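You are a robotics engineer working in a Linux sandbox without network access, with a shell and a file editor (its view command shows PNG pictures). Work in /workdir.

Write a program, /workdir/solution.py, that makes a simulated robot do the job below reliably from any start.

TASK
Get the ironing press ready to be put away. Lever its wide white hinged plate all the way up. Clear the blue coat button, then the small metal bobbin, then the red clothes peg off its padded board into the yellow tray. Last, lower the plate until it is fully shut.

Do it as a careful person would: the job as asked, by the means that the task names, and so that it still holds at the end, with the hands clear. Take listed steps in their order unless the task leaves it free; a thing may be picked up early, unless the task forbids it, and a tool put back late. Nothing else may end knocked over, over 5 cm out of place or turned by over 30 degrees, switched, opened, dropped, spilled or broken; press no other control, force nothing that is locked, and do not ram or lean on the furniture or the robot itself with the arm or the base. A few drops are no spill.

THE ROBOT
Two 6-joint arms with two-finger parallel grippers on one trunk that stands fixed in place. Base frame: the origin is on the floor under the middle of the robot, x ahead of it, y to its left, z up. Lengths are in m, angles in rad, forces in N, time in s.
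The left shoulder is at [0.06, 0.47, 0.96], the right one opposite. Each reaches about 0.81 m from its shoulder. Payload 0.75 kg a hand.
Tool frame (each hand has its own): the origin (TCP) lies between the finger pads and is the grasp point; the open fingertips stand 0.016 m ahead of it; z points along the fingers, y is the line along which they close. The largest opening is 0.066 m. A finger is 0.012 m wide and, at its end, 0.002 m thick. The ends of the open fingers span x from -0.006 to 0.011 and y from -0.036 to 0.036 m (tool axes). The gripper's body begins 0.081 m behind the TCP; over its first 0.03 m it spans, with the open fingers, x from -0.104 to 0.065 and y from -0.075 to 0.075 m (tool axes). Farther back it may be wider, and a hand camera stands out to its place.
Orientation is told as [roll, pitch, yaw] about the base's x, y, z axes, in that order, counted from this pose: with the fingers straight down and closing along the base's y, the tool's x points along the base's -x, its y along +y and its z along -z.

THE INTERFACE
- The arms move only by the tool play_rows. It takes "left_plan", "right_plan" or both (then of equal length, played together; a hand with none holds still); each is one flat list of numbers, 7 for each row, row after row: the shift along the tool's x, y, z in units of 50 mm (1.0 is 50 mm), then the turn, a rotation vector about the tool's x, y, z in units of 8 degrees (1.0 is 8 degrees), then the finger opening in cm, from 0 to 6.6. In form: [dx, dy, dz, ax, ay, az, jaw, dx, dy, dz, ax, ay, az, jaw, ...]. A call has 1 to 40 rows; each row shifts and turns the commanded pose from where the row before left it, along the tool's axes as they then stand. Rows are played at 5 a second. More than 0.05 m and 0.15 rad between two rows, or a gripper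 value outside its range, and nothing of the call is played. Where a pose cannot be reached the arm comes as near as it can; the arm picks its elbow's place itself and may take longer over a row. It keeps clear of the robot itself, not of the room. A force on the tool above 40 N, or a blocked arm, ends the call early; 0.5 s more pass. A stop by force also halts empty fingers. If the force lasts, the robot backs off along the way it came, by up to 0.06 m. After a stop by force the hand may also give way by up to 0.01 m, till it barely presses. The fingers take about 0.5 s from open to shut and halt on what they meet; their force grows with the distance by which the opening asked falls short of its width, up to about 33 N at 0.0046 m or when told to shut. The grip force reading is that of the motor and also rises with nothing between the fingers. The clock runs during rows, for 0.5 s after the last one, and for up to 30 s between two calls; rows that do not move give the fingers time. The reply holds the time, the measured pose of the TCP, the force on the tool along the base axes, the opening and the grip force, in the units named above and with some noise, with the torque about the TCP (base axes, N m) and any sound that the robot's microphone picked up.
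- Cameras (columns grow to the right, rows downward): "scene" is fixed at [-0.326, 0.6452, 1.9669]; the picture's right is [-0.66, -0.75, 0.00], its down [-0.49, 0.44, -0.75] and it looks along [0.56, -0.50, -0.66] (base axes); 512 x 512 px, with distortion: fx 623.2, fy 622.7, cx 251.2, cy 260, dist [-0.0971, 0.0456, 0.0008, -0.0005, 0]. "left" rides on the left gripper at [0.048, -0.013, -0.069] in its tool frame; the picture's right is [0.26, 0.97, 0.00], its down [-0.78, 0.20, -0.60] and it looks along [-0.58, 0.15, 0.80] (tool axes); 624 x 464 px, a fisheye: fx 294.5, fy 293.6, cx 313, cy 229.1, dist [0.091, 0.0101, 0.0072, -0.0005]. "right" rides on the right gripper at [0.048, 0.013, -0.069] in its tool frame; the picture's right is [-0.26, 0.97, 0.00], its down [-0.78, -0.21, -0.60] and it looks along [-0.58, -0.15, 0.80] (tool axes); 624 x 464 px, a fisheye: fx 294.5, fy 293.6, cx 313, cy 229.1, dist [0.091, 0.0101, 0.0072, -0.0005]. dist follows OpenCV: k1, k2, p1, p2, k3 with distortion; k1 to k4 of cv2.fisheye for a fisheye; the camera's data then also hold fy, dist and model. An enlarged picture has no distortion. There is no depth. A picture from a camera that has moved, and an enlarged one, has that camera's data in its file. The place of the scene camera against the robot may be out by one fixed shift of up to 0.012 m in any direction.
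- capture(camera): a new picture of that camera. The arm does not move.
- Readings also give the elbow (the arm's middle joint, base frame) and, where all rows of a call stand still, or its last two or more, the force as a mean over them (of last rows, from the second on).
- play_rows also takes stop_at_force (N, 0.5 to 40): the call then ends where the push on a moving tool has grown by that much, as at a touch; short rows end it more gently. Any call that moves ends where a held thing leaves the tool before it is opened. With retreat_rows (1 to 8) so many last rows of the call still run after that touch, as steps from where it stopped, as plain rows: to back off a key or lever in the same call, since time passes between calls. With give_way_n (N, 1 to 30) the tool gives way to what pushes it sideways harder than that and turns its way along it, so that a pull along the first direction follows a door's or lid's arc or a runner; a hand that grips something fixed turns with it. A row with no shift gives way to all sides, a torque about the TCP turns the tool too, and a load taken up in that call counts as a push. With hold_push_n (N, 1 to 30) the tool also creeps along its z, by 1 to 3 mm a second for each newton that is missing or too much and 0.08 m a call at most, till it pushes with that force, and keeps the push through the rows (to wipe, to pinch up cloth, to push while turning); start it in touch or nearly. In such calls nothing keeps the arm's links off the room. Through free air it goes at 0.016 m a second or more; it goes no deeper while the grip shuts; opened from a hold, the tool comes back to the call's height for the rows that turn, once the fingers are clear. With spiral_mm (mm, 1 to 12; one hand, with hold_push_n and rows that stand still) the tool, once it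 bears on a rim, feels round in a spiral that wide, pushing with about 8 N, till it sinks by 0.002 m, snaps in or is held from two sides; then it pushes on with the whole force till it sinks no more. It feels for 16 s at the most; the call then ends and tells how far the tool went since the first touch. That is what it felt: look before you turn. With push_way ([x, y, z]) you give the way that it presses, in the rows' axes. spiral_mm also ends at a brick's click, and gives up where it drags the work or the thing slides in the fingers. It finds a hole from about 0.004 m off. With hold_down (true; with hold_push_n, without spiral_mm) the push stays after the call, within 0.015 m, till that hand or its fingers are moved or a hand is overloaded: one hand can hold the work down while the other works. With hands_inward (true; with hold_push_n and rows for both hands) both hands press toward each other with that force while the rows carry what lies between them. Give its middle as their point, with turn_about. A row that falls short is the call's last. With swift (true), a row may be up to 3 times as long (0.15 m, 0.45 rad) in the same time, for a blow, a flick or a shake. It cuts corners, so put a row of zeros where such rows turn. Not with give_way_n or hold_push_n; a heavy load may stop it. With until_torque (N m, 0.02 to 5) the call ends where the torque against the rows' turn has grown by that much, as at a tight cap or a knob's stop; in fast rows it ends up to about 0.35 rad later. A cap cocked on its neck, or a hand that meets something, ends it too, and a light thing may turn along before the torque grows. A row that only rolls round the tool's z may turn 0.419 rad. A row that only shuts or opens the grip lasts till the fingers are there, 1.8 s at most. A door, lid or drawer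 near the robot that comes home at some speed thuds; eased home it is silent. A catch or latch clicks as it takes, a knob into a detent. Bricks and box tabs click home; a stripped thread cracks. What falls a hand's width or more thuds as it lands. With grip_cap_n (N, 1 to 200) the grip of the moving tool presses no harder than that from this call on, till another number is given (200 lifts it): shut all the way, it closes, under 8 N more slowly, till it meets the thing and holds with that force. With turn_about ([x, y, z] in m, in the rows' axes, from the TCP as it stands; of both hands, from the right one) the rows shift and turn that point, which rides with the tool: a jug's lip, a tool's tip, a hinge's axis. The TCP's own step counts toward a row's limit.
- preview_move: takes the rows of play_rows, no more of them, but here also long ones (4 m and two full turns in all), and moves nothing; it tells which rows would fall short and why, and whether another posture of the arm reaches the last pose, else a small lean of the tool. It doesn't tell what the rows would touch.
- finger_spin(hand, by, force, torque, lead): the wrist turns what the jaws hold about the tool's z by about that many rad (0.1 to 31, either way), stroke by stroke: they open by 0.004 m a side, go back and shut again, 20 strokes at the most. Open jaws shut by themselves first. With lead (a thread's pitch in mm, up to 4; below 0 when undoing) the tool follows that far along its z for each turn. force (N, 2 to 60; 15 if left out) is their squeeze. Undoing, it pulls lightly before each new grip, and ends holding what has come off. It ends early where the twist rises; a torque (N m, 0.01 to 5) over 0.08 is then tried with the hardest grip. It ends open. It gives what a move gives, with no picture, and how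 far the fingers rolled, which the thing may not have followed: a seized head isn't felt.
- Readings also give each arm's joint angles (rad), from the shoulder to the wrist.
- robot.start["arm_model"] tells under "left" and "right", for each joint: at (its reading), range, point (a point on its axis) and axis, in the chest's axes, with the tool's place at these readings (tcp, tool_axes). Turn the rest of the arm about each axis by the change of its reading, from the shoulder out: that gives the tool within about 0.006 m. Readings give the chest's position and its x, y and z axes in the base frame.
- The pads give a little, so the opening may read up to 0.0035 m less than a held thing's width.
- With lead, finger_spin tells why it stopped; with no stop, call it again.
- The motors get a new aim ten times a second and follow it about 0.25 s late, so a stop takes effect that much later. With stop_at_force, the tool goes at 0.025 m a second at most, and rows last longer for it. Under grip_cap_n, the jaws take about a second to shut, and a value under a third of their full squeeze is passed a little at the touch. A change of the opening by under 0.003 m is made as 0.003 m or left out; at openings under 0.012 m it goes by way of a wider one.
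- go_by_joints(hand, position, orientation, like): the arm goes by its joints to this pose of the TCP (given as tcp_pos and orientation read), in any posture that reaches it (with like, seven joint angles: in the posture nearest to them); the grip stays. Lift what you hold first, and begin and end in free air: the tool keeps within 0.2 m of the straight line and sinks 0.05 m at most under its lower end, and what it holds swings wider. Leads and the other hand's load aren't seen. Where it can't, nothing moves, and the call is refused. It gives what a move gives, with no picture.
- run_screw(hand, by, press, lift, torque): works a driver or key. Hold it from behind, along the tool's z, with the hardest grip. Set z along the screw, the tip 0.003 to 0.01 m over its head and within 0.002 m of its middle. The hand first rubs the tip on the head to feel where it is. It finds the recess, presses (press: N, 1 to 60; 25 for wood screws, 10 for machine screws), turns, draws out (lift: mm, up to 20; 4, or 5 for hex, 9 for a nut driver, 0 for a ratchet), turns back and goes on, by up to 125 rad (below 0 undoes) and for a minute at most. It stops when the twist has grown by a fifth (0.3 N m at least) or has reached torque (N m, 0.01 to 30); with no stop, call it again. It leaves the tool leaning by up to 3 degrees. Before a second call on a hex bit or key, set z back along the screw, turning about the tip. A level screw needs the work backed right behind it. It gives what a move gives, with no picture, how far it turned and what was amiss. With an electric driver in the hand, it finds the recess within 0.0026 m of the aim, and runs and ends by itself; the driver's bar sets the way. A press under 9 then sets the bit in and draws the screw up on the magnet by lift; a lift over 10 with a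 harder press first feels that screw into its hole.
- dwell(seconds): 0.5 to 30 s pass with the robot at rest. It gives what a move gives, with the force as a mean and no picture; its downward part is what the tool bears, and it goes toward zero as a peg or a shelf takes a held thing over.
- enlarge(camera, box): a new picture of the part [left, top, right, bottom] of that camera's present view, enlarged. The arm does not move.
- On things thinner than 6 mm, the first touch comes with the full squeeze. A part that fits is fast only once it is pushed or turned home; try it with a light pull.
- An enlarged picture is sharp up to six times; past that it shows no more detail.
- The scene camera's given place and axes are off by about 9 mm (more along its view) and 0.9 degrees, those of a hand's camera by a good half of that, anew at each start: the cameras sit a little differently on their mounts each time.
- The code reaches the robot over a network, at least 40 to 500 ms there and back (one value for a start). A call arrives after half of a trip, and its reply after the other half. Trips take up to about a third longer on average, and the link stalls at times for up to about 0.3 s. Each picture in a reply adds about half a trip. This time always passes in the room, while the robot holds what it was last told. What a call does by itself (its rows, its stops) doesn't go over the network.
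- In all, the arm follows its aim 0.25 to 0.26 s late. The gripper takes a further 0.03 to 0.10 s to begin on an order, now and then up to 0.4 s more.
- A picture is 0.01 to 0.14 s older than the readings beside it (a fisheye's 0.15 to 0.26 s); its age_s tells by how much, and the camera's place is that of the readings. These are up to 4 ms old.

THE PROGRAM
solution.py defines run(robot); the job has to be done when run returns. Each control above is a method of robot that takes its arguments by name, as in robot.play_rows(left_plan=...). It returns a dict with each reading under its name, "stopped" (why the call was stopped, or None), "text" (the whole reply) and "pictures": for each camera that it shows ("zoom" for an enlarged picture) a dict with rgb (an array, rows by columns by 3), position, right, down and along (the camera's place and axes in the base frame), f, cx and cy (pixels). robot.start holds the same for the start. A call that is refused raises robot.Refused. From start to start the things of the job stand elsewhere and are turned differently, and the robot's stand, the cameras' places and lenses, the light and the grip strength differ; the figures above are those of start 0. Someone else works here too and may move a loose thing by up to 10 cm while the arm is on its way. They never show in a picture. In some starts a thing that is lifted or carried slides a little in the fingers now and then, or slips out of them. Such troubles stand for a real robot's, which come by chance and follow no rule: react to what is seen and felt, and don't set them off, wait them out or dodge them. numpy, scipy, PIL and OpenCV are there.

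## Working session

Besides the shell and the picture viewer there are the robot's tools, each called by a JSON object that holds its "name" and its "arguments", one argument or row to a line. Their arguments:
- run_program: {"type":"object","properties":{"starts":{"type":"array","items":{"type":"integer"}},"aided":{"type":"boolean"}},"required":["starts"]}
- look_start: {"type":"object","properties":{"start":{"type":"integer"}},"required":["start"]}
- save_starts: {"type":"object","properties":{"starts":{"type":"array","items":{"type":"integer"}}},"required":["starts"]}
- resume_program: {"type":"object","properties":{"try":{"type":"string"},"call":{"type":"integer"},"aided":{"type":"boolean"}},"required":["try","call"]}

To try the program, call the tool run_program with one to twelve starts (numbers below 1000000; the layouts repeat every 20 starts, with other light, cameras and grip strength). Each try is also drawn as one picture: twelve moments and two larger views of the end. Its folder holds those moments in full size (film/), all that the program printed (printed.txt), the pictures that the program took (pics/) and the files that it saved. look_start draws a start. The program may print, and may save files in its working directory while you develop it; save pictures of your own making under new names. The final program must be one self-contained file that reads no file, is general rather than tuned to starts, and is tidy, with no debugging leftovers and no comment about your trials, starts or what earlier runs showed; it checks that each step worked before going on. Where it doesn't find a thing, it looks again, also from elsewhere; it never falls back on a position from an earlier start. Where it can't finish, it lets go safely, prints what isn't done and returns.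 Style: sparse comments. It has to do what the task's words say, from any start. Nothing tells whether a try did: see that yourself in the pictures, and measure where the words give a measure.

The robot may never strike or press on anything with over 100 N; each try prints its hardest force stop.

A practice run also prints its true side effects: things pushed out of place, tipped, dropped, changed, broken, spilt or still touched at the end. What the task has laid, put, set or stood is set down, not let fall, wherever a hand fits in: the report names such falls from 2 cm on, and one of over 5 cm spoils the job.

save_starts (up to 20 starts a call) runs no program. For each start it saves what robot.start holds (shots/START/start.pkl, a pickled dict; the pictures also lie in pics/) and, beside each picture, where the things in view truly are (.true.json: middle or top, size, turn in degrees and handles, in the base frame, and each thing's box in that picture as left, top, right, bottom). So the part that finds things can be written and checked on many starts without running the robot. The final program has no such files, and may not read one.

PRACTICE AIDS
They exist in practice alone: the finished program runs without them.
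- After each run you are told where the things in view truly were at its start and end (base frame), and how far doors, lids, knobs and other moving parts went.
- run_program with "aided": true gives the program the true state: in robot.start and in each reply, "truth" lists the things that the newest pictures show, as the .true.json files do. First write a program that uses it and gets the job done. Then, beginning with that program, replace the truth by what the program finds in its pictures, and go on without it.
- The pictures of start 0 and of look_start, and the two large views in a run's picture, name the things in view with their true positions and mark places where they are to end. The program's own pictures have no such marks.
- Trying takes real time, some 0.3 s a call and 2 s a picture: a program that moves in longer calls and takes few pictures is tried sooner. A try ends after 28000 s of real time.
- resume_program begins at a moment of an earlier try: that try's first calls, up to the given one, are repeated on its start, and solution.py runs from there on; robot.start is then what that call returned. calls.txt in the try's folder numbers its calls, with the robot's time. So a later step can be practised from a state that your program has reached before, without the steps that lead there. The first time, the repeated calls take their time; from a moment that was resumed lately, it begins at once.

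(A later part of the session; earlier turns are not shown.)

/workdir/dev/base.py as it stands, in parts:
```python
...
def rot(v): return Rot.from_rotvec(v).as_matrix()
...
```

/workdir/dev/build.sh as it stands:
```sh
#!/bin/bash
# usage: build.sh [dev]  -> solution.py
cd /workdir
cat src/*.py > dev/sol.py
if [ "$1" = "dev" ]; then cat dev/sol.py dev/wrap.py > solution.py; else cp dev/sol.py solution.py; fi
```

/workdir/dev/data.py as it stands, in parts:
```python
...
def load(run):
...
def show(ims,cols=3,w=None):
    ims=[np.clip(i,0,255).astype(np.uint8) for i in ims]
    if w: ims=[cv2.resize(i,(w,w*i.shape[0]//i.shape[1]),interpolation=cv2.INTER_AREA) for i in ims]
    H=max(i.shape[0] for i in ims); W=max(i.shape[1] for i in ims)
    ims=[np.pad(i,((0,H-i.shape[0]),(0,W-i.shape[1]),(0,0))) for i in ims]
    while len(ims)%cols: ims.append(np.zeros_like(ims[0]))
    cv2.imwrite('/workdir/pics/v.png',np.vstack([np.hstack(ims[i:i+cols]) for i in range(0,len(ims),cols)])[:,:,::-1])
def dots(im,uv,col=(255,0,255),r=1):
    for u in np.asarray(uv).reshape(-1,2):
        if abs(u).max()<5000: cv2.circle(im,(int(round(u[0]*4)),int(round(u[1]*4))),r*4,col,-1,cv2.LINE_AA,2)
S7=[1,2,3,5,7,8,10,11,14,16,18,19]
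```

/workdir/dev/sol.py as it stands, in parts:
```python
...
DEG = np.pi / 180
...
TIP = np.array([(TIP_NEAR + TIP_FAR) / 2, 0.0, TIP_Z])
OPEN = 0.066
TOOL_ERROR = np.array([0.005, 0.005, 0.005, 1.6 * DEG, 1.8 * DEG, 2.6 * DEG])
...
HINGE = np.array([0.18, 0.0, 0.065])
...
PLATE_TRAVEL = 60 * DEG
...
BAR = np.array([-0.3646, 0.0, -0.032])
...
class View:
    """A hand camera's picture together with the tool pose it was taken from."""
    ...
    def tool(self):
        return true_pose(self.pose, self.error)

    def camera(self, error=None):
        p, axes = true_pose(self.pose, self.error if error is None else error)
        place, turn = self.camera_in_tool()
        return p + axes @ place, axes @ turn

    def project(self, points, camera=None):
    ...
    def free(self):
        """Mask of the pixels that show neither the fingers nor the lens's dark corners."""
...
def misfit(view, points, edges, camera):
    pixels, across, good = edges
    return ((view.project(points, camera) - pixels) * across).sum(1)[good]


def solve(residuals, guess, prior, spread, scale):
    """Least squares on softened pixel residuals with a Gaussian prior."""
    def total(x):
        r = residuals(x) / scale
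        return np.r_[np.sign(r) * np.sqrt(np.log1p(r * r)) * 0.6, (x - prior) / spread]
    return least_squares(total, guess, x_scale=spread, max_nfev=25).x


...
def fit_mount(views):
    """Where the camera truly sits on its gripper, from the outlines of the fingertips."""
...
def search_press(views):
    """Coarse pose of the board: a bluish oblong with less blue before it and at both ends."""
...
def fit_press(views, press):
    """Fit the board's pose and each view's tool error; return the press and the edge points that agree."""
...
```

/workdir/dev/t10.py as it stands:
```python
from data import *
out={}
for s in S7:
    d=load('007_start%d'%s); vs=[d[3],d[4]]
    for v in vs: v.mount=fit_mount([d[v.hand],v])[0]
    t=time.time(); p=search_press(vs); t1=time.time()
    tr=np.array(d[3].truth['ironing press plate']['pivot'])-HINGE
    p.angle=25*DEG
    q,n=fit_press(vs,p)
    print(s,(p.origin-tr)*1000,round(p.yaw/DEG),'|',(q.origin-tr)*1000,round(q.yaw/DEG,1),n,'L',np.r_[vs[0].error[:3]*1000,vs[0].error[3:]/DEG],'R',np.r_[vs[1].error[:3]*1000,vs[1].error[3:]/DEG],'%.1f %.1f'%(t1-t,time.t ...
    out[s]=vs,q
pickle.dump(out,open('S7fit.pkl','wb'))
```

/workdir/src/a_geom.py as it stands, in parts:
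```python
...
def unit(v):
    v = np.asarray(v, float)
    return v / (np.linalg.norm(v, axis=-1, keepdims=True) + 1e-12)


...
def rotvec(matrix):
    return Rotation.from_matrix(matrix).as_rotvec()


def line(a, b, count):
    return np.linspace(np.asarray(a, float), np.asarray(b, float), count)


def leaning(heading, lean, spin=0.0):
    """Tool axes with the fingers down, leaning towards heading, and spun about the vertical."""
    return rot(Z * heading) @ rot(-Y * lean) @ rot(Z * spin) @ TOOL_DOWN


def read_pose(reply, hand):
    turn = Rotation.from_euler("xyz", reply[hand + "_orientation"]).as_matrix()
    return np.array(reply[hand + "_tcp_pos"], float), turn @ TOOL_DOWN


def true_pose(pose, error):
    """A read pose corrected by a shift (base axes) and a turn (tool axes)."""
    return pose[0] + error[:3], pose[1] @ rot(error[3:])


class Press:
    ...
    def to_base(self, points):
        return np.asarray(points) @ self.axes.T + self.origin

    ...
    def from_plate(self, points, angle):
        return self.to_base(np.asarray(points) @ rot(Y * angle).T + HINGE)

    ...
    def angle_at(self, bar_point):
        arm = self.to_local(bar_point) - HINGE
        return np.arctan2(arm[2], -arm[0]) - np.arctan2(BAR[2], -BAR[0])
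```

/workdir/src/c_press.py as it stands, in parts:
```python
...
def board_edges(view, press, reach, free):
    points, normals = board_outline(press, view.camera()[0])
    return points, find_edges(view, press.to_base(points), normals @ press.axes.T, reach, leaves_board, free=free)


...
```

View /workdir/pics/v.png

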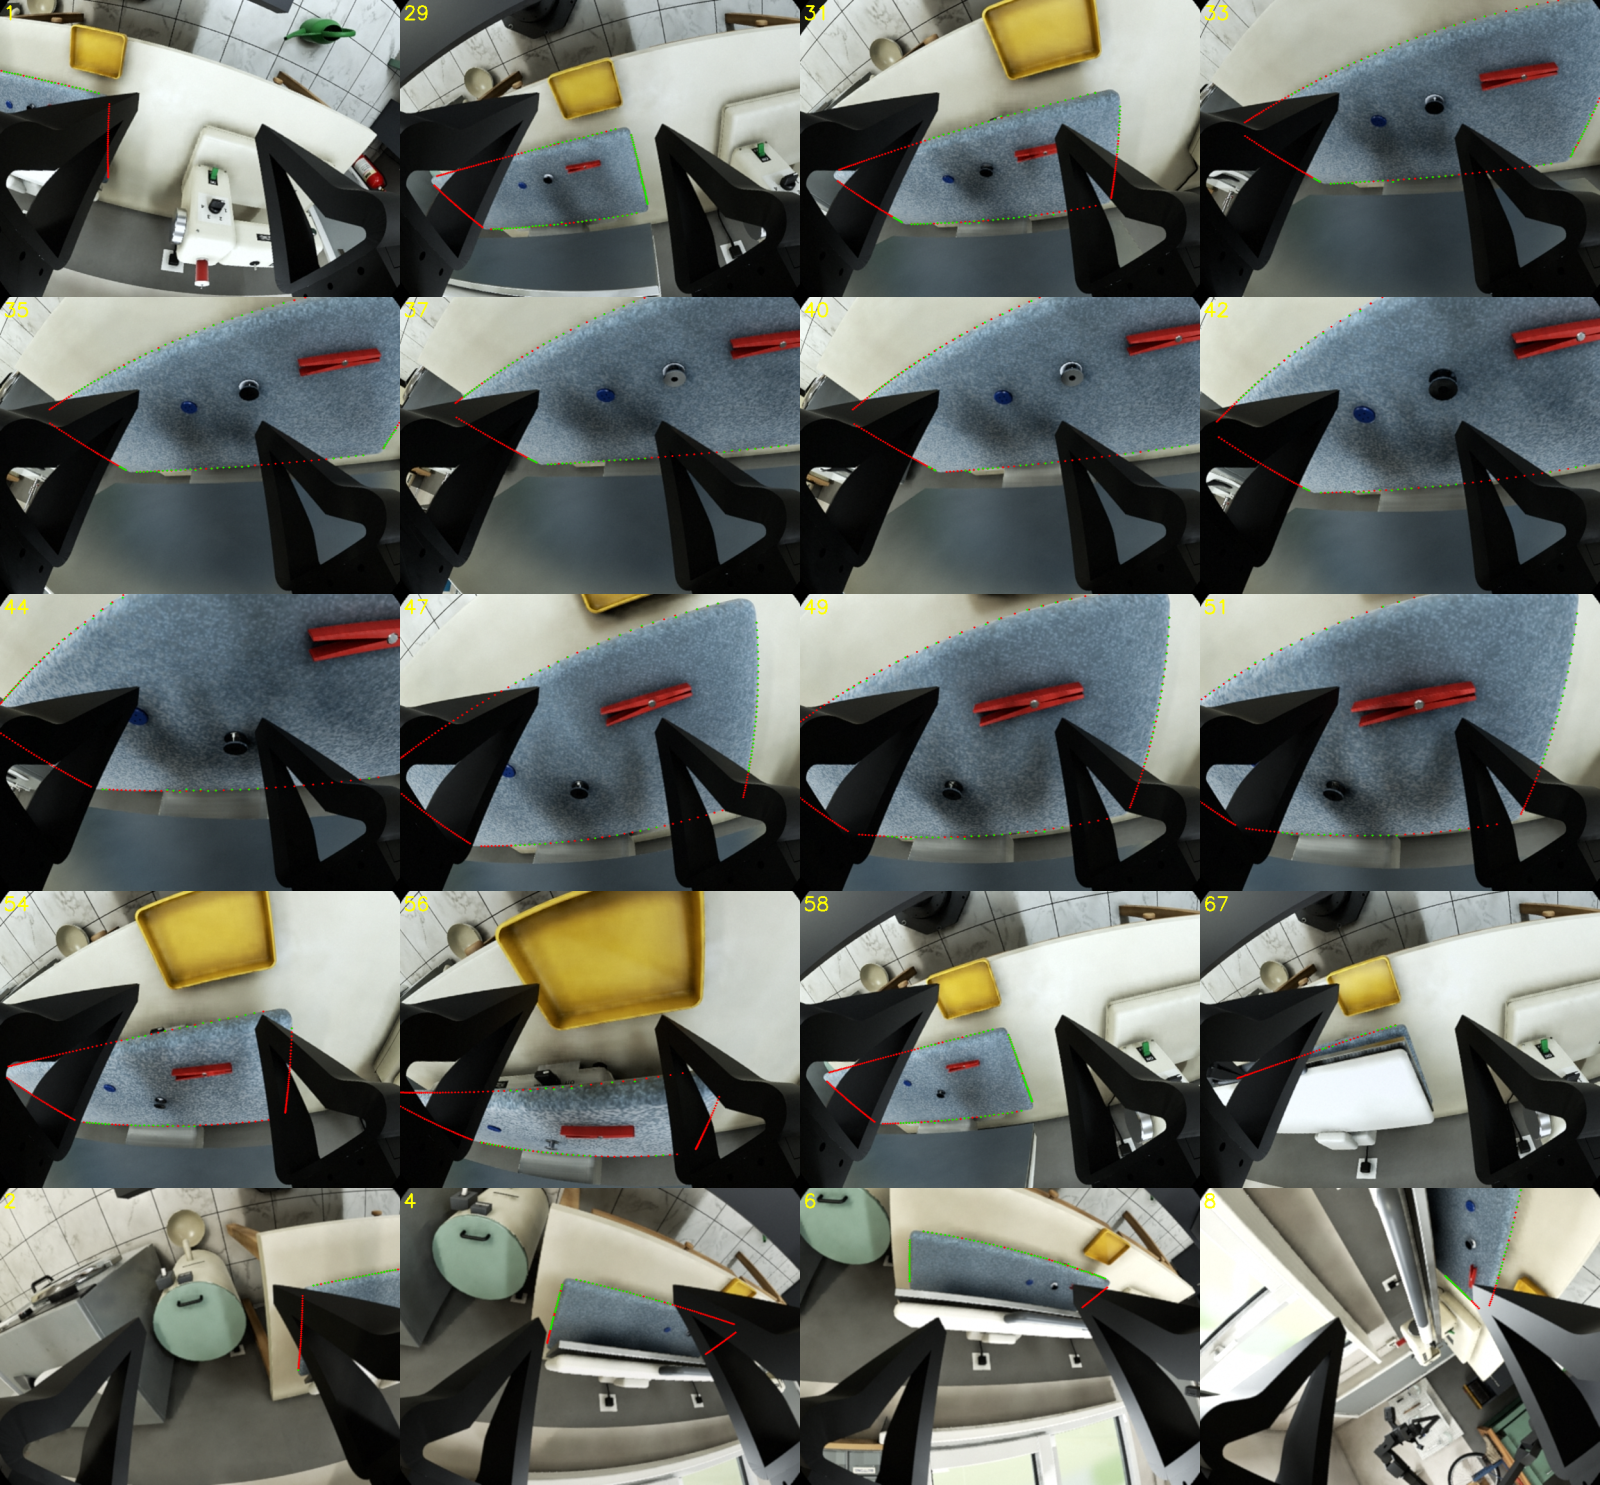

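```bash
cd /workdir/dev
cat > t12.py <<'E'
from data import *
d=load('006_start0'); e=load('003_start0')
m=fit_mount([d['right'],d[2],d[5]])[0]; P=Press(np.array([.76,.01,.95])-HINGE,0,25*DEG); ims=[]
def box(lo,hi):
    c=np.array([[x,y,z] for x in (lo[0],hi[0]) for y in (lo[1],hi[1]) for z in (lo[2],hi[2])])
    return np.concatenate([line(a,b,25) for i,a in enumerate(c) for b in c[:i] if (a!=b).sum()==1])
for vs in ((d[2],d[3]),(d[5],d[6]),(e[6],)):
    v=vs[0]; v.mount=m; v.error=np.array([-.002,-.002,0,0,-.2*DEG,.1*DEG]); err=v.error.copy(); mask=v.free()
    for reach,sc in ((8,3),(4,1),(3,.5)):
        pts,ed=board_edges(v,P,reach,mask); v.error=solve(lambda x: misfit(v,P.to_base(pts),ed,v.camera(x)),v.error,err,TOOL_ERROR/4,sc)
    print(v.error[:3]*1000,v.error[3:]/DEG)
    for w in vs[-1:]:
        w.mount=m; w.error=v.error; k=1 if w.dist is None else 2
        im=cv2.resize(w.rgb.astype(np.uint8),None,fx=k,fy=k,interpolation=cv2.INTER_CUBIC); pr=lambda p:(w.project(P.from_plate(p,P.angle))+.5)*k-.5
        dots(im,pr(box([-.32,-.30,-.065],[-.04,.30,-.053])),(255,0,0))
        dots(im,pr(box([-.32,-.30,-.045],[-.04,.30,-.01])),(0,160,255))
        dots(im,pr(np.r_[line(BAR-Y*.09,BAR+Y*.09,10),line(BAR-Y*.09,BAR-Y*.09+X*.045,6),line(BAR+Y*.09,BAR+Y*.09+X*.045,6)]),(0,255,0))
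        ims.append(im if k==1 else im[:624])
show([np.hstack(ims[:2]),ims[2]],1)
E
python t12.py
```

```text
[-4.1 -1.  -0.7] [-1.  -0.   0.5]
[-2.6 -1.5  1.3] [-0.3 -0.1  0.5]
[-2.  -2.4  0. ] [ 0.2 -0.1  0.5]
```

View /workdir/pics/v.png

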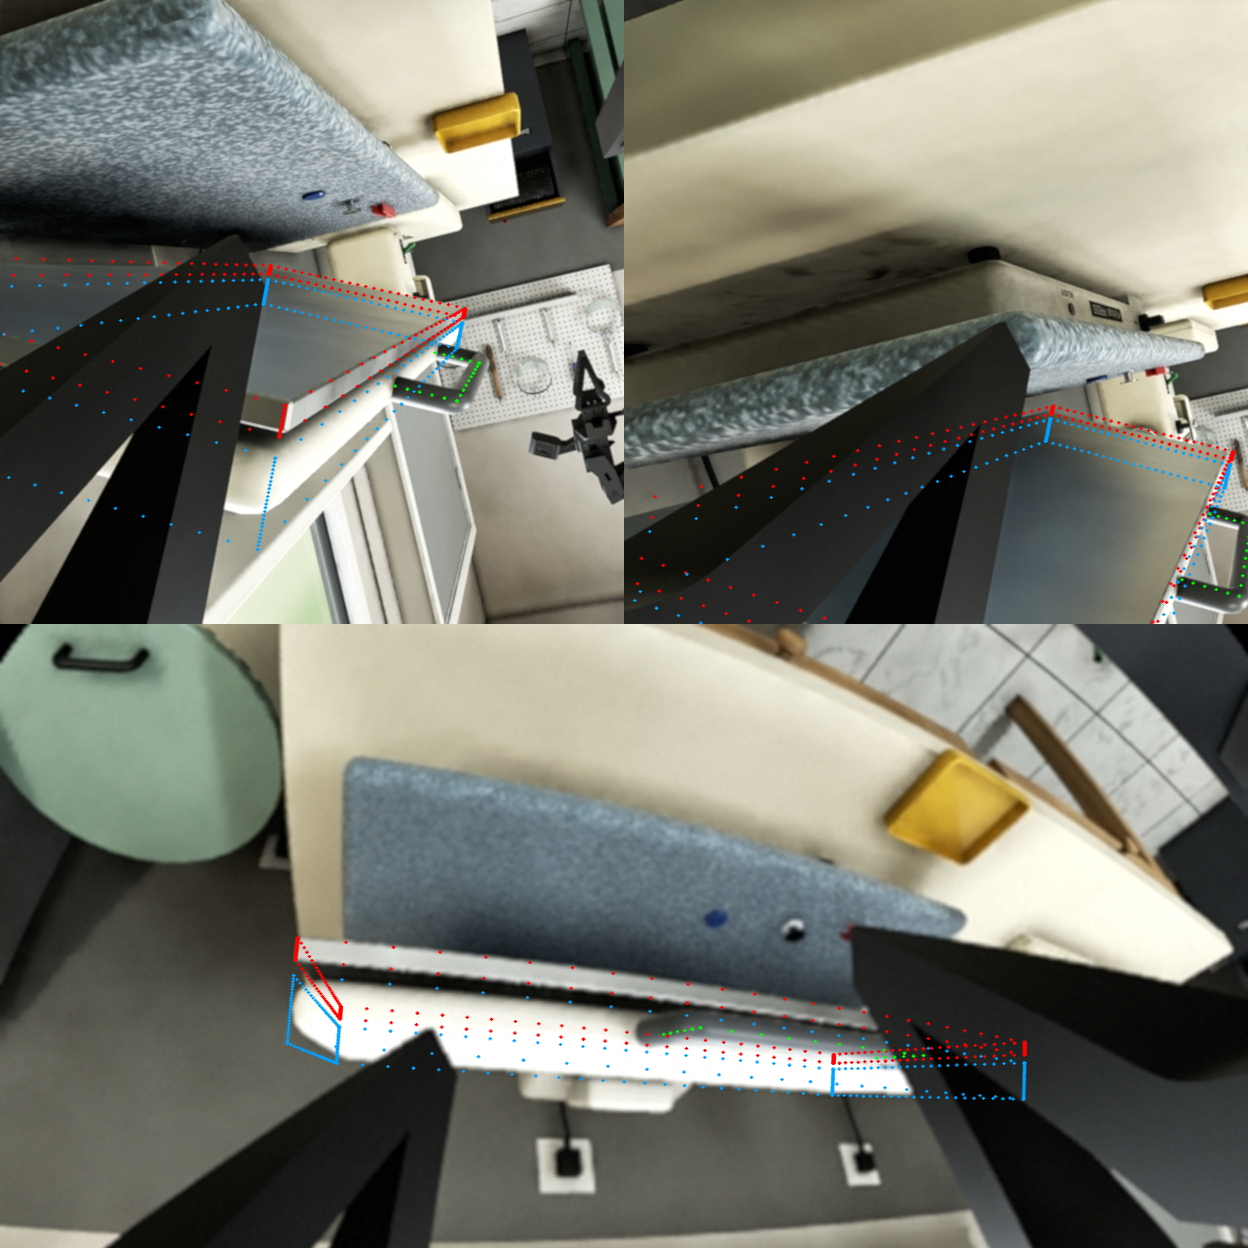

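```bash
cd /workdir
python - <<'E'
import pickle,numpy as np
s=pickle.load(open('shots/0/start.pkl','rb')); m=s['arm_model']['right']
for k,v in m.items(): print(k,np.round(v,3).tolist() if not isinstance(v,(str,dict)) else v)
print([k for k in s])
for i in range(20):
    s=pickle.load(open('shots/%d/start.pkl'%i,'rb')); print(s['chest position'],np.round(s['chest axes'],3).tolist()[0],end=' ')
E
cat > src/d_arm.py <<'E'
FRICTION_LAG = np.array([0.005, 0.013, 0.008, 0.003, 0.007, 0.005])


def difference(goal, pose):
    return np.r_[goal[0] - pose[0], rotvec(goal[1] @ pose[1].T)]


def nudged(pose, twist):
    return pose[0] + twist[:3], rot(twist[3:]) @ pose[1]


def shifted(pose, shift):
    return pose[0] + shift, pose[1]


class Joints:
    """Kinematics of one arm."""

    def __init__(self, start, hand):
        model = start["arm_model"][hand]
        chest, axes = np.array(start["chest position"]), np.array(start["chest axes"])
        self.used = np.ptp(model["range"], axis=1) > 0.1
        self.zero, self.range = np.array(model["at"])[self.used], np.array(model["range"])[self.used]
        self.points = np.array(model["point"])[self.used] @ axes + chest
        self.axes = unit(np.array(model["axis"])[self.used] @ axes)
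        self.tool = np.array(model["tcp"]) @ axes + chest, (np.array(model["tool_axes"]) @ axes).T

    def forward(self, angles):
        """The tool's pose and Jacobian."""
        turn, shift, points, axes = np.eye(3), np.zeros(3), [], []
        for point, axis, own in zip(self.points, self.axes, rot(self.axes * (angles - self.zero)[:, None])):
            points.append(turn @ point + shift)
            axes.append(turn @ axis)
            shift, turn = shift + turn @ (point - own @ point), turn @ own
        tcp = turn @ self.tool[0] + shift
        return (tcp, turn @ self.tool[1]), np.vstack([np.cross(axes, tcp - points).T, np.transpose(axes)])

    def solve(self, pose, angles):
        """Joint angles for a pose, and by how much they miss it."""
        weight = np.r_[1, 1, 1, 0.2, 0.2, 0.2]
        for _ in range(40):
            reached, jacobian = self.forward(angles)
            miss, jacobian = difference(pose, reached) * weight, jacobian * weight[:, None]
            if np.linalg.norm(miss) < 3e-5:
                break
            step = jacobian.T @ np.linalg.solve(jacobian @ jacobian.T + 1e-4 * np.eye(6), miss)
            angles = np.clip(angles + step * min(1, 0.3 / abs(step).max()), *self.range.T)
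        return angles, np.linalg.norm(miss)


class Arm:
    """One arm. Poses are true ones unless they are called read."""

    def __init__(self, robot, hand):
        self.robot, self.hand, self.joints = robot, hand, Joints(robot.start, hand)
        self.side = 1 if hand == "left" else -1
        self.mount, self.error = np.zeros(6), np.zeros(6)
        self.lag = np.array([-FRICTION_LAG, FRICTION_LAG])
        self.jaw = OPEN
        self.take(robot.start)
        self.aim = self.read

    def take(self, reply):
        self.read, self.width = read_pose(reply, self.hand), reply[self.hand + "_width"]
        self.force = np.array(reply[self.hand + "_contact_force"])
        self.angles = self.joints.solve(self.read, np.array(reply[self.hand + "_joint angles"])[self.joints.used])[0]

    @property
    def pose(self):
        return true_pose(self.read, self.error)

    def as_read(self, pose):
        return pose[0] - self.error[:3], pose[1] @ rot(-self.error[3:])

    def view(self, picture=None):
        picture = picture or self.robot.capture(camera=self.hand)["pictures"][self.hand]
        return View(picture, self.read, self.width, self.mount, self.error)

    def play(self, aims, step=0.03, rest=1, **limits):
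        """Send the aim through these read poses; tell whether it got to the end."""
        rows, last = [], self.aim
        for aim in aims:
            twist = difference(aim, last)
            count = int(max(np.linalg.norm(twist[:3]) / step, np.linalg.norm(twist[3:]) / (3.5 * step))) + 1
            for _ in range(count):
                rows.append((np.r_[twist[:3] @ last[1] / 0.05, twist[3:] @ last[1] / (8 * DEG)] / count,
                             nudged(last, twist / count)))
                last = rows[-1][1]
        rows += [(np.zeros(6), last)] * rest
        for first in range(0, len(rows), 40):
            batch = rows[first:first + 40]
            plan = [float(value) for row, _ in batch for value in (*row, 100 * self.jaw)]
            reply = self.robot.play_rows(**{self.hand + "_plan": plan}, **limits)
            self.take(reply)
            self.aim = batch[-1][1]
            if reply["stopped"] or "out of reach" in reply["text"]:
                self.aim = self.read
                return False
        return True

    def lead(self):
        """How far each joint's aim lies beyond the joint."""
        return np.clip(self.joints.solve(self.aim, self.angles)[0] - self.angles, -0.03, 0.03)

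    def go(self, *poses, step=0.03, within=None, touch=False, **limits):
        """Move through poses, leading each joint by what its friction holds back."""
        via, goal = [self.as_read(pose) for pose in poses[:-1]], self.as_read(poses[-1])
        for _ in range(4):
            before = self.angles
            for pose in via:
                before = self.joints.solve(pose, before)[0]
            angles = self.joints.solve(goal, before)[0]
            turn = angles - before
            lead = np.where(abs(turn) > 0.0015, np.where(turn > 0, self.lag[1], self.lag[0]), self.lead())
            if not self.play(via + [nudged(goal, self.joints.forward(angles)[1] @ lead)], step, **limits):
                return False
            if not touch:
                lead = self.lead()
                ways = [lead < self.lag.mean(0), lead > self.lag.mean(0)] & (abs(self.angles - before) > 0.004)
                self.lag += 0.5 * ways * (lead - self.lag)
            via = []
            if within is None or np.linalg.norm(self.read[0] - goal[0]) < within:
                break
        return True

    def set_jaw(self, opening, rest=3, **limits):
        self.jaw = opening
        return self.play([], rest=rest, **limits)


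E
cat > dev/wrap.py <<'E'


import pickle, time
np.set_printoptions(precision=1, suppress=True, linewidth=220)
class Log:
    def __init__(s, robot):
        s.r = robot; s.start = robot.start; s.Refused = robot.Refused; s.n = 0; s.truth = {}; s.save('start', {}, robot.start)
    def save(s, name, kw, rep):
        s.truth.update({t['name']: t for t in rep.get('truth', [])}); s.last = rep
        pickle.dump((name, kw, rep), open('rec%03d.pkl' % s.n, 'wb')); s.n += 1
    def __getattr__(s, name):
        def call(**kw):
            rep = getattr(s.r, name)(**kw); s.save(name, kw, rep)
            if rep.get('stopped') or 'out of reach' in rep['text']: print('  [%d] STOP'%(s.n-1), rep.get('stopped') or 'reach')
            return rep
        return call
if 'run' in globals():
    _run = run
    def run(robot): _run(Log(robot))
E
```

```text
at [-0.001, -0.336, 0.0, 1.583, 0.001, 1.9, -0.002]
range [[-3.054, 3.054], [-1.815, 1.222], [0.0, 0.0], [0.035, 3.107], [-3.054, 3.054], [-1.833, 2.199], [-3.054, 3.054]]
point [[0.06, -0.47, -0.048], [0.06, -0.47, 0.0], [0.06, -0.47, 0.0], [0.017, -0.47, 0.303], [0.207, -0.47, 0.366], [0.302, -0.47, 0.398], [0.301, -0.47, 0.294]]
axis [[0.0, 0.0, 1.0], [0.001, 1.0, 0.0], [0.0, 0.0, 0.0], [0.001, 1.0, 0.0], [0.948, -0.001, 0.318], [0.0, 1.0, 0.001], [-0.006, 0.001, -1.0]]Traceback (most recent call last):
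  File "<stdin>", line 3, in <module>
    return _wrapfunc(a, 'round', decimals=decimals, out=out)
    return _wrapit(obj, method, *args, **kwds)
    result = getattr(arr, method)(*args, **kwds)
numpy._core._exceptions._UFuncOutputCastingError: Cannot cast ufunc 'multiply' output from dtype('float64') to dtype('bool') with casting rule 'same_kind'
```

```bash
cd /workdir/dev && cat > t13.py <<'E'
from data import *
for run in ['007_start%d'%s for s in (1,2,3,5,7,8)]+['005_start0']:
    fs=sorted(glob.glob('/workdir/runs/%s/rec*.pkl'%run)); st=pickle.load(open(fs[0],'rb'))[2]; K={h:Joints(st,h) for h in('left','right')}; prev=st
    print(run,st['chest position'])
    for f in fs[1:(22 if '005' in run else 6)]:
        n,kw,r=pickle.load(open(f,'rb'))
        if n!='play_rows': continue
        for h in ('left','right'):
            if h+'_plan' not in kw: continue
            q=np.array(r[h+'_joint angles'])[K[h].used]; q0=np.array(prev[h+'_joint angles'])[K[h].used]
            J=K[h].forward(q)[1]; w=np.r_[r[h+'_contact_force'],r[h+'_ft_torque']]
            ang=[t['now'] for t in r.get('truth',[]) if t['name']=='ironing press plate']
            print('  ',f[-7:-4],h[0],'dq',np.round((q-q0)*1000).astype(int),'tau',np.round(J.T@w,2).tolist(),'F',w[:3],ang if '005' in run else '','STOP' if r['stopped'] else '')
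        prev=r
E
python t13.py
```

```text
007_start1 [0.0002, 0.0003, 0.9599]
   001 l dq [1138  -50   27 -305 -510  502] tau [-0.93, 1.5, 5.57, 0.44, 3.56, 0.01] F [ -4.2  10.5 -11.7]  
   002 r dq [1031 -176  113 -246 -501  388] tau [-0.13, -0.73, -2.41, -0.32, -0.87, -0.03] F [2.6 2.5 7. ]  
   005 l dq [-408  450  333  317 -176 -499] tau [1.94, -6.9, 0.06, 0.29, 1.68, -0.3] F [-17.7   9.6  15.1]  
007_start2 [-0.0, -0.0001, 0.96]
   001 l dq [1139  -47   28 -305 -508  495] tau [-0.94, 1.28, 4.9, 0.32, 3.26, -0.02] F [-3.5  9.6 -9.9]  
   002 r dq [1033 -180  119 -250 -508  391] tau [0.06, -1.88, -3.03, -0.28, -0.74, -0.01] F [0.4 1.  8.7]  
   005 l dq [-411  459  335  314 -195 -467] tau [0.12, -1.91, -1.91, 0.18, 0.21, 0.06] F [ 1.1 -1.7  6.9]  
007_start3 [-0.0001, -0.0001, 0.9598]
   001 l dq [1141  -49   26 -305 -508  499] tau [-1.17, 1.55, 5.14, 0.24, 3.18, -0.01] F [ -2.5   9.7 -10.9]  
   002 r dq [1028 -181  110 -246 -500  390] tau [0.06, -1.24, -1.23, -0.03, 0.19, -0.01] F [-1.3 -1.   4.5]  
   005 l dq [-417  464  330  314 -199 -475] tau [0.33, -1.55, -1.14, 0.17, 0.15, 0.0] F [-0.7 -0.7  4.8]  
007_start5 [-0.0001, 0.0, 0.9599]
   001 l dq [1141  -45   28 -307 -513  502] tau [-0.61, 1.31, 4.26, 0.44, 2.57, 0.03] F [-3.1  7.5 -9.2]  
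   002 r dq [1023 -183  110 -241 -501  384] tau [-0.57, -1.88, -2.31, -0.55, -0.15, 0.03] F [ 0.8 -1.6  7.3]  
   005 l dq [-411  459  332  310 -191 -473] tau [0.37, -1.8, -1.86, 0.17, 0.1, 0.03] F [ 0.7 -2.2  6.3]  
007_start7 [-0.0001, -0.0001, 0.9601]
   001 l dq [1149  -47   28 -307 -503  511] tau [-1.22, 2.02, 5.51, 0.23, 3.29, 0.0] F [ -2.3   9.3 -11.7]  
   002 r dq [1040 -187  115 -249 -498  398] tau [-0.42, -0.75, -0.47, -0.22, 0.42, -0.0] F [ 0.1 -2.1  2.4]  
   005 l dq [-393  363  297  316 -102 -457] tau [0.15, -1.67, -0.2, -0.1, -0.72, 0.11] F [-4.1  2.8 -0.2]  STOP
007_start8 [0.0001, 0.0001, 0.9599]
   001 l dq [1145  -56   29 -303 -505  501] tau [-0.87, 1.0, 3.88, 0.19, 2.61, -0.02] F [-2.3  7.8 -7.8]  
   002 r dq [1035 -182  110 -252 -496  395] tau [-0.48, -0.75, -0.39, -0.27, 0.5, 0.01] F [ 0.  -2.3  2.3]  
   005 l dq [-423  477  317  307 -197 -477] tau [0.23, -2.2, -1.99, 0.19, 0.2, 0.07] F [ 0.5 -1.6  7.4]  
005_start0 [0.0002, -0.0001, 0.9602]
   001 r dq [1110    2  -45 -250 -414  461] tau [-0.8, 1.18, 4.51, 0.21, 2.94, -0.03] F [-3.4 -9.1 -9.6] [25.0] 
   002 r dq [   89   281   553 -1597  -766   143] tau [0.7, -2.41, -2.94, -0.75, 0.41, 0.07] F [-0.5  3.   5.8] [25.0] 
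   003 r dq [-141  211 -204 -108 -124   54] tau [-0.57, -1.99, 2.2, 0.61, 1.07, 0.05] F [ -9.1 -11.4   0.5] [25.0] 
   004 r dq [ 0  2 -4  2  0 -5] tau [-0.21, -1.36, 2.52, 0.42, 0.57, -0.13] F [ -8.4 -10.9  -0.3] [24.8] 
   005 r dq [  -7    0  -35  118  -42 -124] tau [0.84, -1.05, -1.02, -0.15, -0.4, 0.09] F [-0.4  1.1  2.3] [24.8] STOP
   006 r dq [  24  117 -455 1083  412 -845] tau [-2.22, 3.99, 5.64, 0.76, 2.45, -0.14] F [ -3.4 -11.  -10.2] [24.5] 
   007 r dq [ -5   1  -7  13  -5 -17] tau [3.99, 2.45, 4.33, 1.83, 1.89, -0.03] F [-13.7  -3.8  -5.9] [24.6] 
   008 r dq [-12   0  -9 -17 -60 -21] tau [4.41, 6.31, 8.03, 3.15, 2.82, 0.37] F [-16.9  -6.1 -14.2] [26.7] 
   009 r dq [-23 -10 -21 -26 -73 -33] tau [4.78, 7.11, 8.71, 3.33, 2.84, 0.44] F [-17.3  -5.7 -15.8] [30.9] 
   010 r dq [-35  -9 -33  -7 -75 -58] tau [4.04, 7.91, 10.18, 3.05, 3.63, 0.26] F [-18.3  -8.8 -18.4] [35.8] 
   011 r dq [-38   0 -35  -4 -84 -64] tau [3.49, 5.72, 9.29, 2.49, 3.71, 0.25] F [-19.8 -11.7 -16.2] [40.4] 
   012 r dq [-42   7 -49  32 -78 -88] tau [3.56, 7.23, 11.4, 2.17, 4.65, -0.04] F [-23.3 -14.5 -20.9] [45.0] 
   013 r dq [ -49   24  -64   68  -82 -122] tau [3.38, 5.61, 10.74, 1.54, 4.82, -0.18] F [-25.8 -16.9 -20. ] [49.7] 
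   014 r dq [ -50   41  -79  103  -77 -150] tau [3.76, 3.85, 9.3, 1.06, 4.47, -0.16] F [-27.6 -17.  -18.3] [54.0] 
   015 r dq [ -37   62 -136  146   10 -167] tau [1.21, -2.78, -5.22, -0.08, -2.84, 0.09] F [12.1 13.2 12.4] [58.0] STOP
   016 r dq [ 160 -130  302 -387  201  523] tau [2.39, 4.63, -3.03, -0.22, -3.84, -0.04] F [17.6 23.1  2.2] [43.5] 
   017 r dq [ 91 -11  98   5 190 155] tau [-0.35, 5.45, -2.02, -0.56, -3.33, -0.07] F [18.2 19.1 -2.9] [32.7] 
   018 r dq [ 51  21  87  33  89 112] tau [0.23, -0.25, -5.01, -1.27, -2.98, -0.02] F [12.1 16.   4.6] [22.4] 
```

```bash
cd /workdir/dev && cat > t14.py <<'E'
from data import *
st=pickle.load(open('../shots/0/start.pkl','rb')); K=Joints(st,'right')
def hp(P,th,al,ps,dy=-.06):
    al,ps=al*DEG,ps*DEG; c=np.array([np.sin(al),0,np.cos(al)]); z=np.cos(ps)*np.array([np.cos(al),0,-np.sin(al)])+np.sin(ps)*Y
    return P.from_plate(BAR+Y*dy,th*DEG)+.008*z, np.array([np.cross(-c,z),-c,z]).T
np.set_printoptions(precision=2)
for piv in ((.76,.01),(.71,-.09)):
    P=Press(np.array([*piv,.95])-HINGE,0); q=K.solve((np.array([.25,-.25,1.2]),leaning(35*DEG,35*DEG)),K.zero)[0]; print(piv,q)
    for name,ths in (('up',(25,35,45,55,60,66,70)),('down',(60,45,30,15,0,-4))):
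        for th in ths:
            al,ps=(np.interp(th,[25,64],[50,5]),np.interp(th,[25,64],[0,35])) if name=='up' else (np.interp(th,[0,25,64],[35,40,5]),np.interp(th,[0,25,64],[10,10,35]))
            q,m=K.solve(hp(P,th,al,ps),q); print('  ',name,th,round(al),round(ps),q,round(m*1000,1))
E
python t14.py
```

```text
(0.76, 0.01) [ 1.01 -0.52  1.7  -0.23  1.39  0.38]
   up 25 50 0 [ 1.07  0.44  1.09 -0.62  1.29 -0.43] 0.0
   up 35 38 9 [ 1.03  0.34  1.14 -0.72  1.08 -0.46] 0.0
   up 45 27 18 [ 0.95  0.3   1.14 -0.78  0.82 -0.54] 0.0
   up 55 15 27 [ 0.84  0.33  1.08 -0.72  0.54 -0.72] 0.0
   up 60 10 31 [ 0.77  0.37  1.   -0.58  0.4  -0.91] 0.0
   up 66 5 35 [ 0.7   0.48  0.8  -0.25  0.37 -1.28] 0.0
   up 70 5 35 [ 0.67  0.64  0.48 -0.12  0.52 -1.41] 0.0
   down 60 9 32 [ 0.77  0.36  1.02 -0.57  0.37 -0.93] 0.0
   down 45 22 23 [ 0.93  0.24  1.28 -0.87  0.64 -0.47] 0.0
   down 30 36 13 [ 1.05  0.26  1.38 -0.83  0.89 -0.3 ] 0.0
   down 15 38 10 [ 1.11  0.31  1.6  -0.99  0.84  0.  ] 0.0
   down 0 35 10 [ 1.13  0.45  1.75 -1.33  0.74  0.44] 0.0
   down -4 35 10 [ 1.13  0.51  1.76 -1.4   0.73  0.53] 0.0
(0.71, -0.09) [ 1.01 -0.52  1.7  -0.23  1.39  0.38]
   up 25 50 0 [ 1.05  0.04  1.65 -0.66  1.15 -0.34] 0.0
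   up 35 38 9 [ 1.   -0.05  1.66 -0.77  0.96 -0.38] 0.0
   up 45 27 18 [ 0.9  -0.09  1.65 -0.82  0.7  -0.47] 0.0
   up 55 15 27 [ 0.75 -0.06  1.59 -0.75  0.39 -0.67] 0.0
   up 60 10 31 [ 0.67 -0.01  1.53 -0.53  0.23 -0.95] 0.0
   up 66 5 35 [ 0.59  0.07  1.4   0.14  0.17 -1.67] 0.0
   up 70 5 35 [ 0.56  0.14  1.27  0.24  0.24 -1.76] 0.0
   down 60 9 32 [ 0.66 -0.02  1.54 -0.49  0.19 -1.  ] 0.0
   down 45 22 23 [ 0.87 -0.13  1.74 -0.92  0.54 -0.4 ] 0.0
   down 30 36 13 [ 1.03 -0.11  1.85 -0.89  0.81 -0.22] 0.0
   down 15 38 10 [ 1.11 -0.03  2.06 -1.09  0.78  0.15] 0.0
   down 0 35 10 [ 1.14  0.17  2.22 -1.53  0.73  0.72] 0.0
   down -4 35 10 [ 1.13  0.25  2.23 -1.63  0.72  0.84] 0.0
```

```bash
cd /workdir && cat > src/f_job.py <<'E'
GRIP_ASIDE, GRIP_DEPTH = -0.06, 0.008


class Job:
    def __init__(self, robot):
        self.left, self.right = Arm(robot, "left"), Arm(robot, "right")
        self.robot, self.press = robot, None

    def survey(self):
        views = []
        for arm, y, lean in ((self.left, 0.2, 30), (self.right, -0.25, 35)):
            first = arm.view(self.robot.start["pictures"][arm.hand])
            arm.go((np.array([0.25, y, 1.2]), leaning(-arm.side * 35 * DEG, lean * DEG)))
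            views.append(arm.view())
            arm.mount = views[-1].mount = fit_mount([first, views[-1]])[0]
        press = search_press(views)
        press.angle = 25 * DEG
        self.press, _ = fit_press(views, press)
        self.left.error, self.right.error = (view.error for view in views)

    def handle_pose(self, angle, back=0.0):
        """The right tool on the bar. The wrist swings as the plate rises, so the elbow needn't stretch under load."""
        pitch = np.interp(angle / DEG, [0, 25, 62], [45, 50, 10]) * DEG
        swing = np.interp(angle / DEG, [25, 62], [0, 33]) * DEG
        axes = self.press.axes @ rot(Y * pitch) @ rot(Z * swing) @ np.array([-Y, -Z, X]).T
        return self.press.from_plate(BAR + GRIP_ASIDE * Y, angle) + (GRIP_DEPTH - back) * axes[:, 2], axes

    def held_angle(self):
        tcp, axes = self.right.pose
        return self.press.angle_at(tcp - GRIP_DEPTH * axes[:, 2])

    def swing_plate(self, end):
        arm, press = self.right, self.press
        way = np.sign(end - press.angle)
        aimed, give = self.held_angle(), np.zeros(3)
        for _ in range(30):
            before = self.held_angle()
            angles = aimed + way * np.arange(1, 6) * 0.7 * DEG
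            free = arm.play([arm.as_read(shifted(self.handle_pose(a), give)) for a in angles], rest=0)
            aimed, press.angle = angles[-1], self.held_angle()
            ahead = way * press.axes @ rot(Y * press.angle) @ unit(np.cross(Y, BAR))
            push = -arm.force @ ahead
            give += 0.0004 * (arm.force + push * ahead)
            print('aim %.1f held %.1f true %s' % (aimed / DEG, press.angle / DEG, self.robot.truth.get('ironing press plate', {}).get('now')), 'F', arm.force, '|F| %.0f push %.0f' % (np.linalg.norm(arm.force), push), 'give', give * 1000, 'w', arm.width, np.round(arm.angles, 2).tolist()[2:5])
            if not free or (way * (press.angle - end) > -4 * DEG and way * (press.angle - before) < 0.8 * DEG):
                break

    def take_handle(self):
        arm = self.right
        arm.jaw = 0.052
        arm.go(self.handle_pose(self.press.angle, 0.08))
        arm.view()
        arm.go(self.handle_pose(self.press.angle), step=0.015, within=0.003)
        arm.view()
        arm.set_jaw(0.0, grip_cap_n=15)
        print('width', arm.width, 'held', self.held_angle() / DEG)

    def leave_handle(self):
        arm = self.right
        arm.go(arm.pose, step=0.015, touch=True)
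        arm.set_jaw(0.044)
        arm.go(shifted(arm.pose, -0.08 * arm.pose[1][:, 2]), step=0.02)


E
cat > src/z_run.py <<'E'
def run(robot):
    job = Job(robot)
    job.survey()
    print(job.press.origin * 1000, job.press.yaw / DEG)
    job.take_handle()
    job.swing_plate(PLATE_TRAVEL)
    job.leave_handle()
    job.right.view()
    job.right.jaw = OPEN
    job.right.go((np.array([0.25, -0.25, 1.2]), leaning(35 * DEG, 35 * DEG)))
    job.right.view()
    job.left.view()
    P = job.press
    job.left.go((P.to_base([-0.20, 0.17, 0.20]), leaning(-35 * DEG, 15 * DEG)))
    job.left.view()
    T = robot.truth
    for name, heading, lean in (('coat button', -45, 35), ('empty bobbin', -40, 25), ('clothes peg', -90, 15)):
        at = P.to_base(np.array(T[name]['centre']) - np.array(T['ironing press plate']['pivot']) + HINGE)
        axes = leaning(heading * DEG, lean * DEG)
        job.left.jaw = 0.04
        for up in (0.06, 0.035):
            job.left.go((at + up * Z - axes @ TIP - up * 0.5 * axes[:, 2] * [1, 1, 0], axes), within=0.002)
            job.left.view()
    job.left.go((P.to_base([-0.22, 0.17, 0.12]), leaning(-35 * DEG, 10 * DEG)))
    job.left.view()
E
bash dev/build.sh dev
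```

```text
(no output)
```

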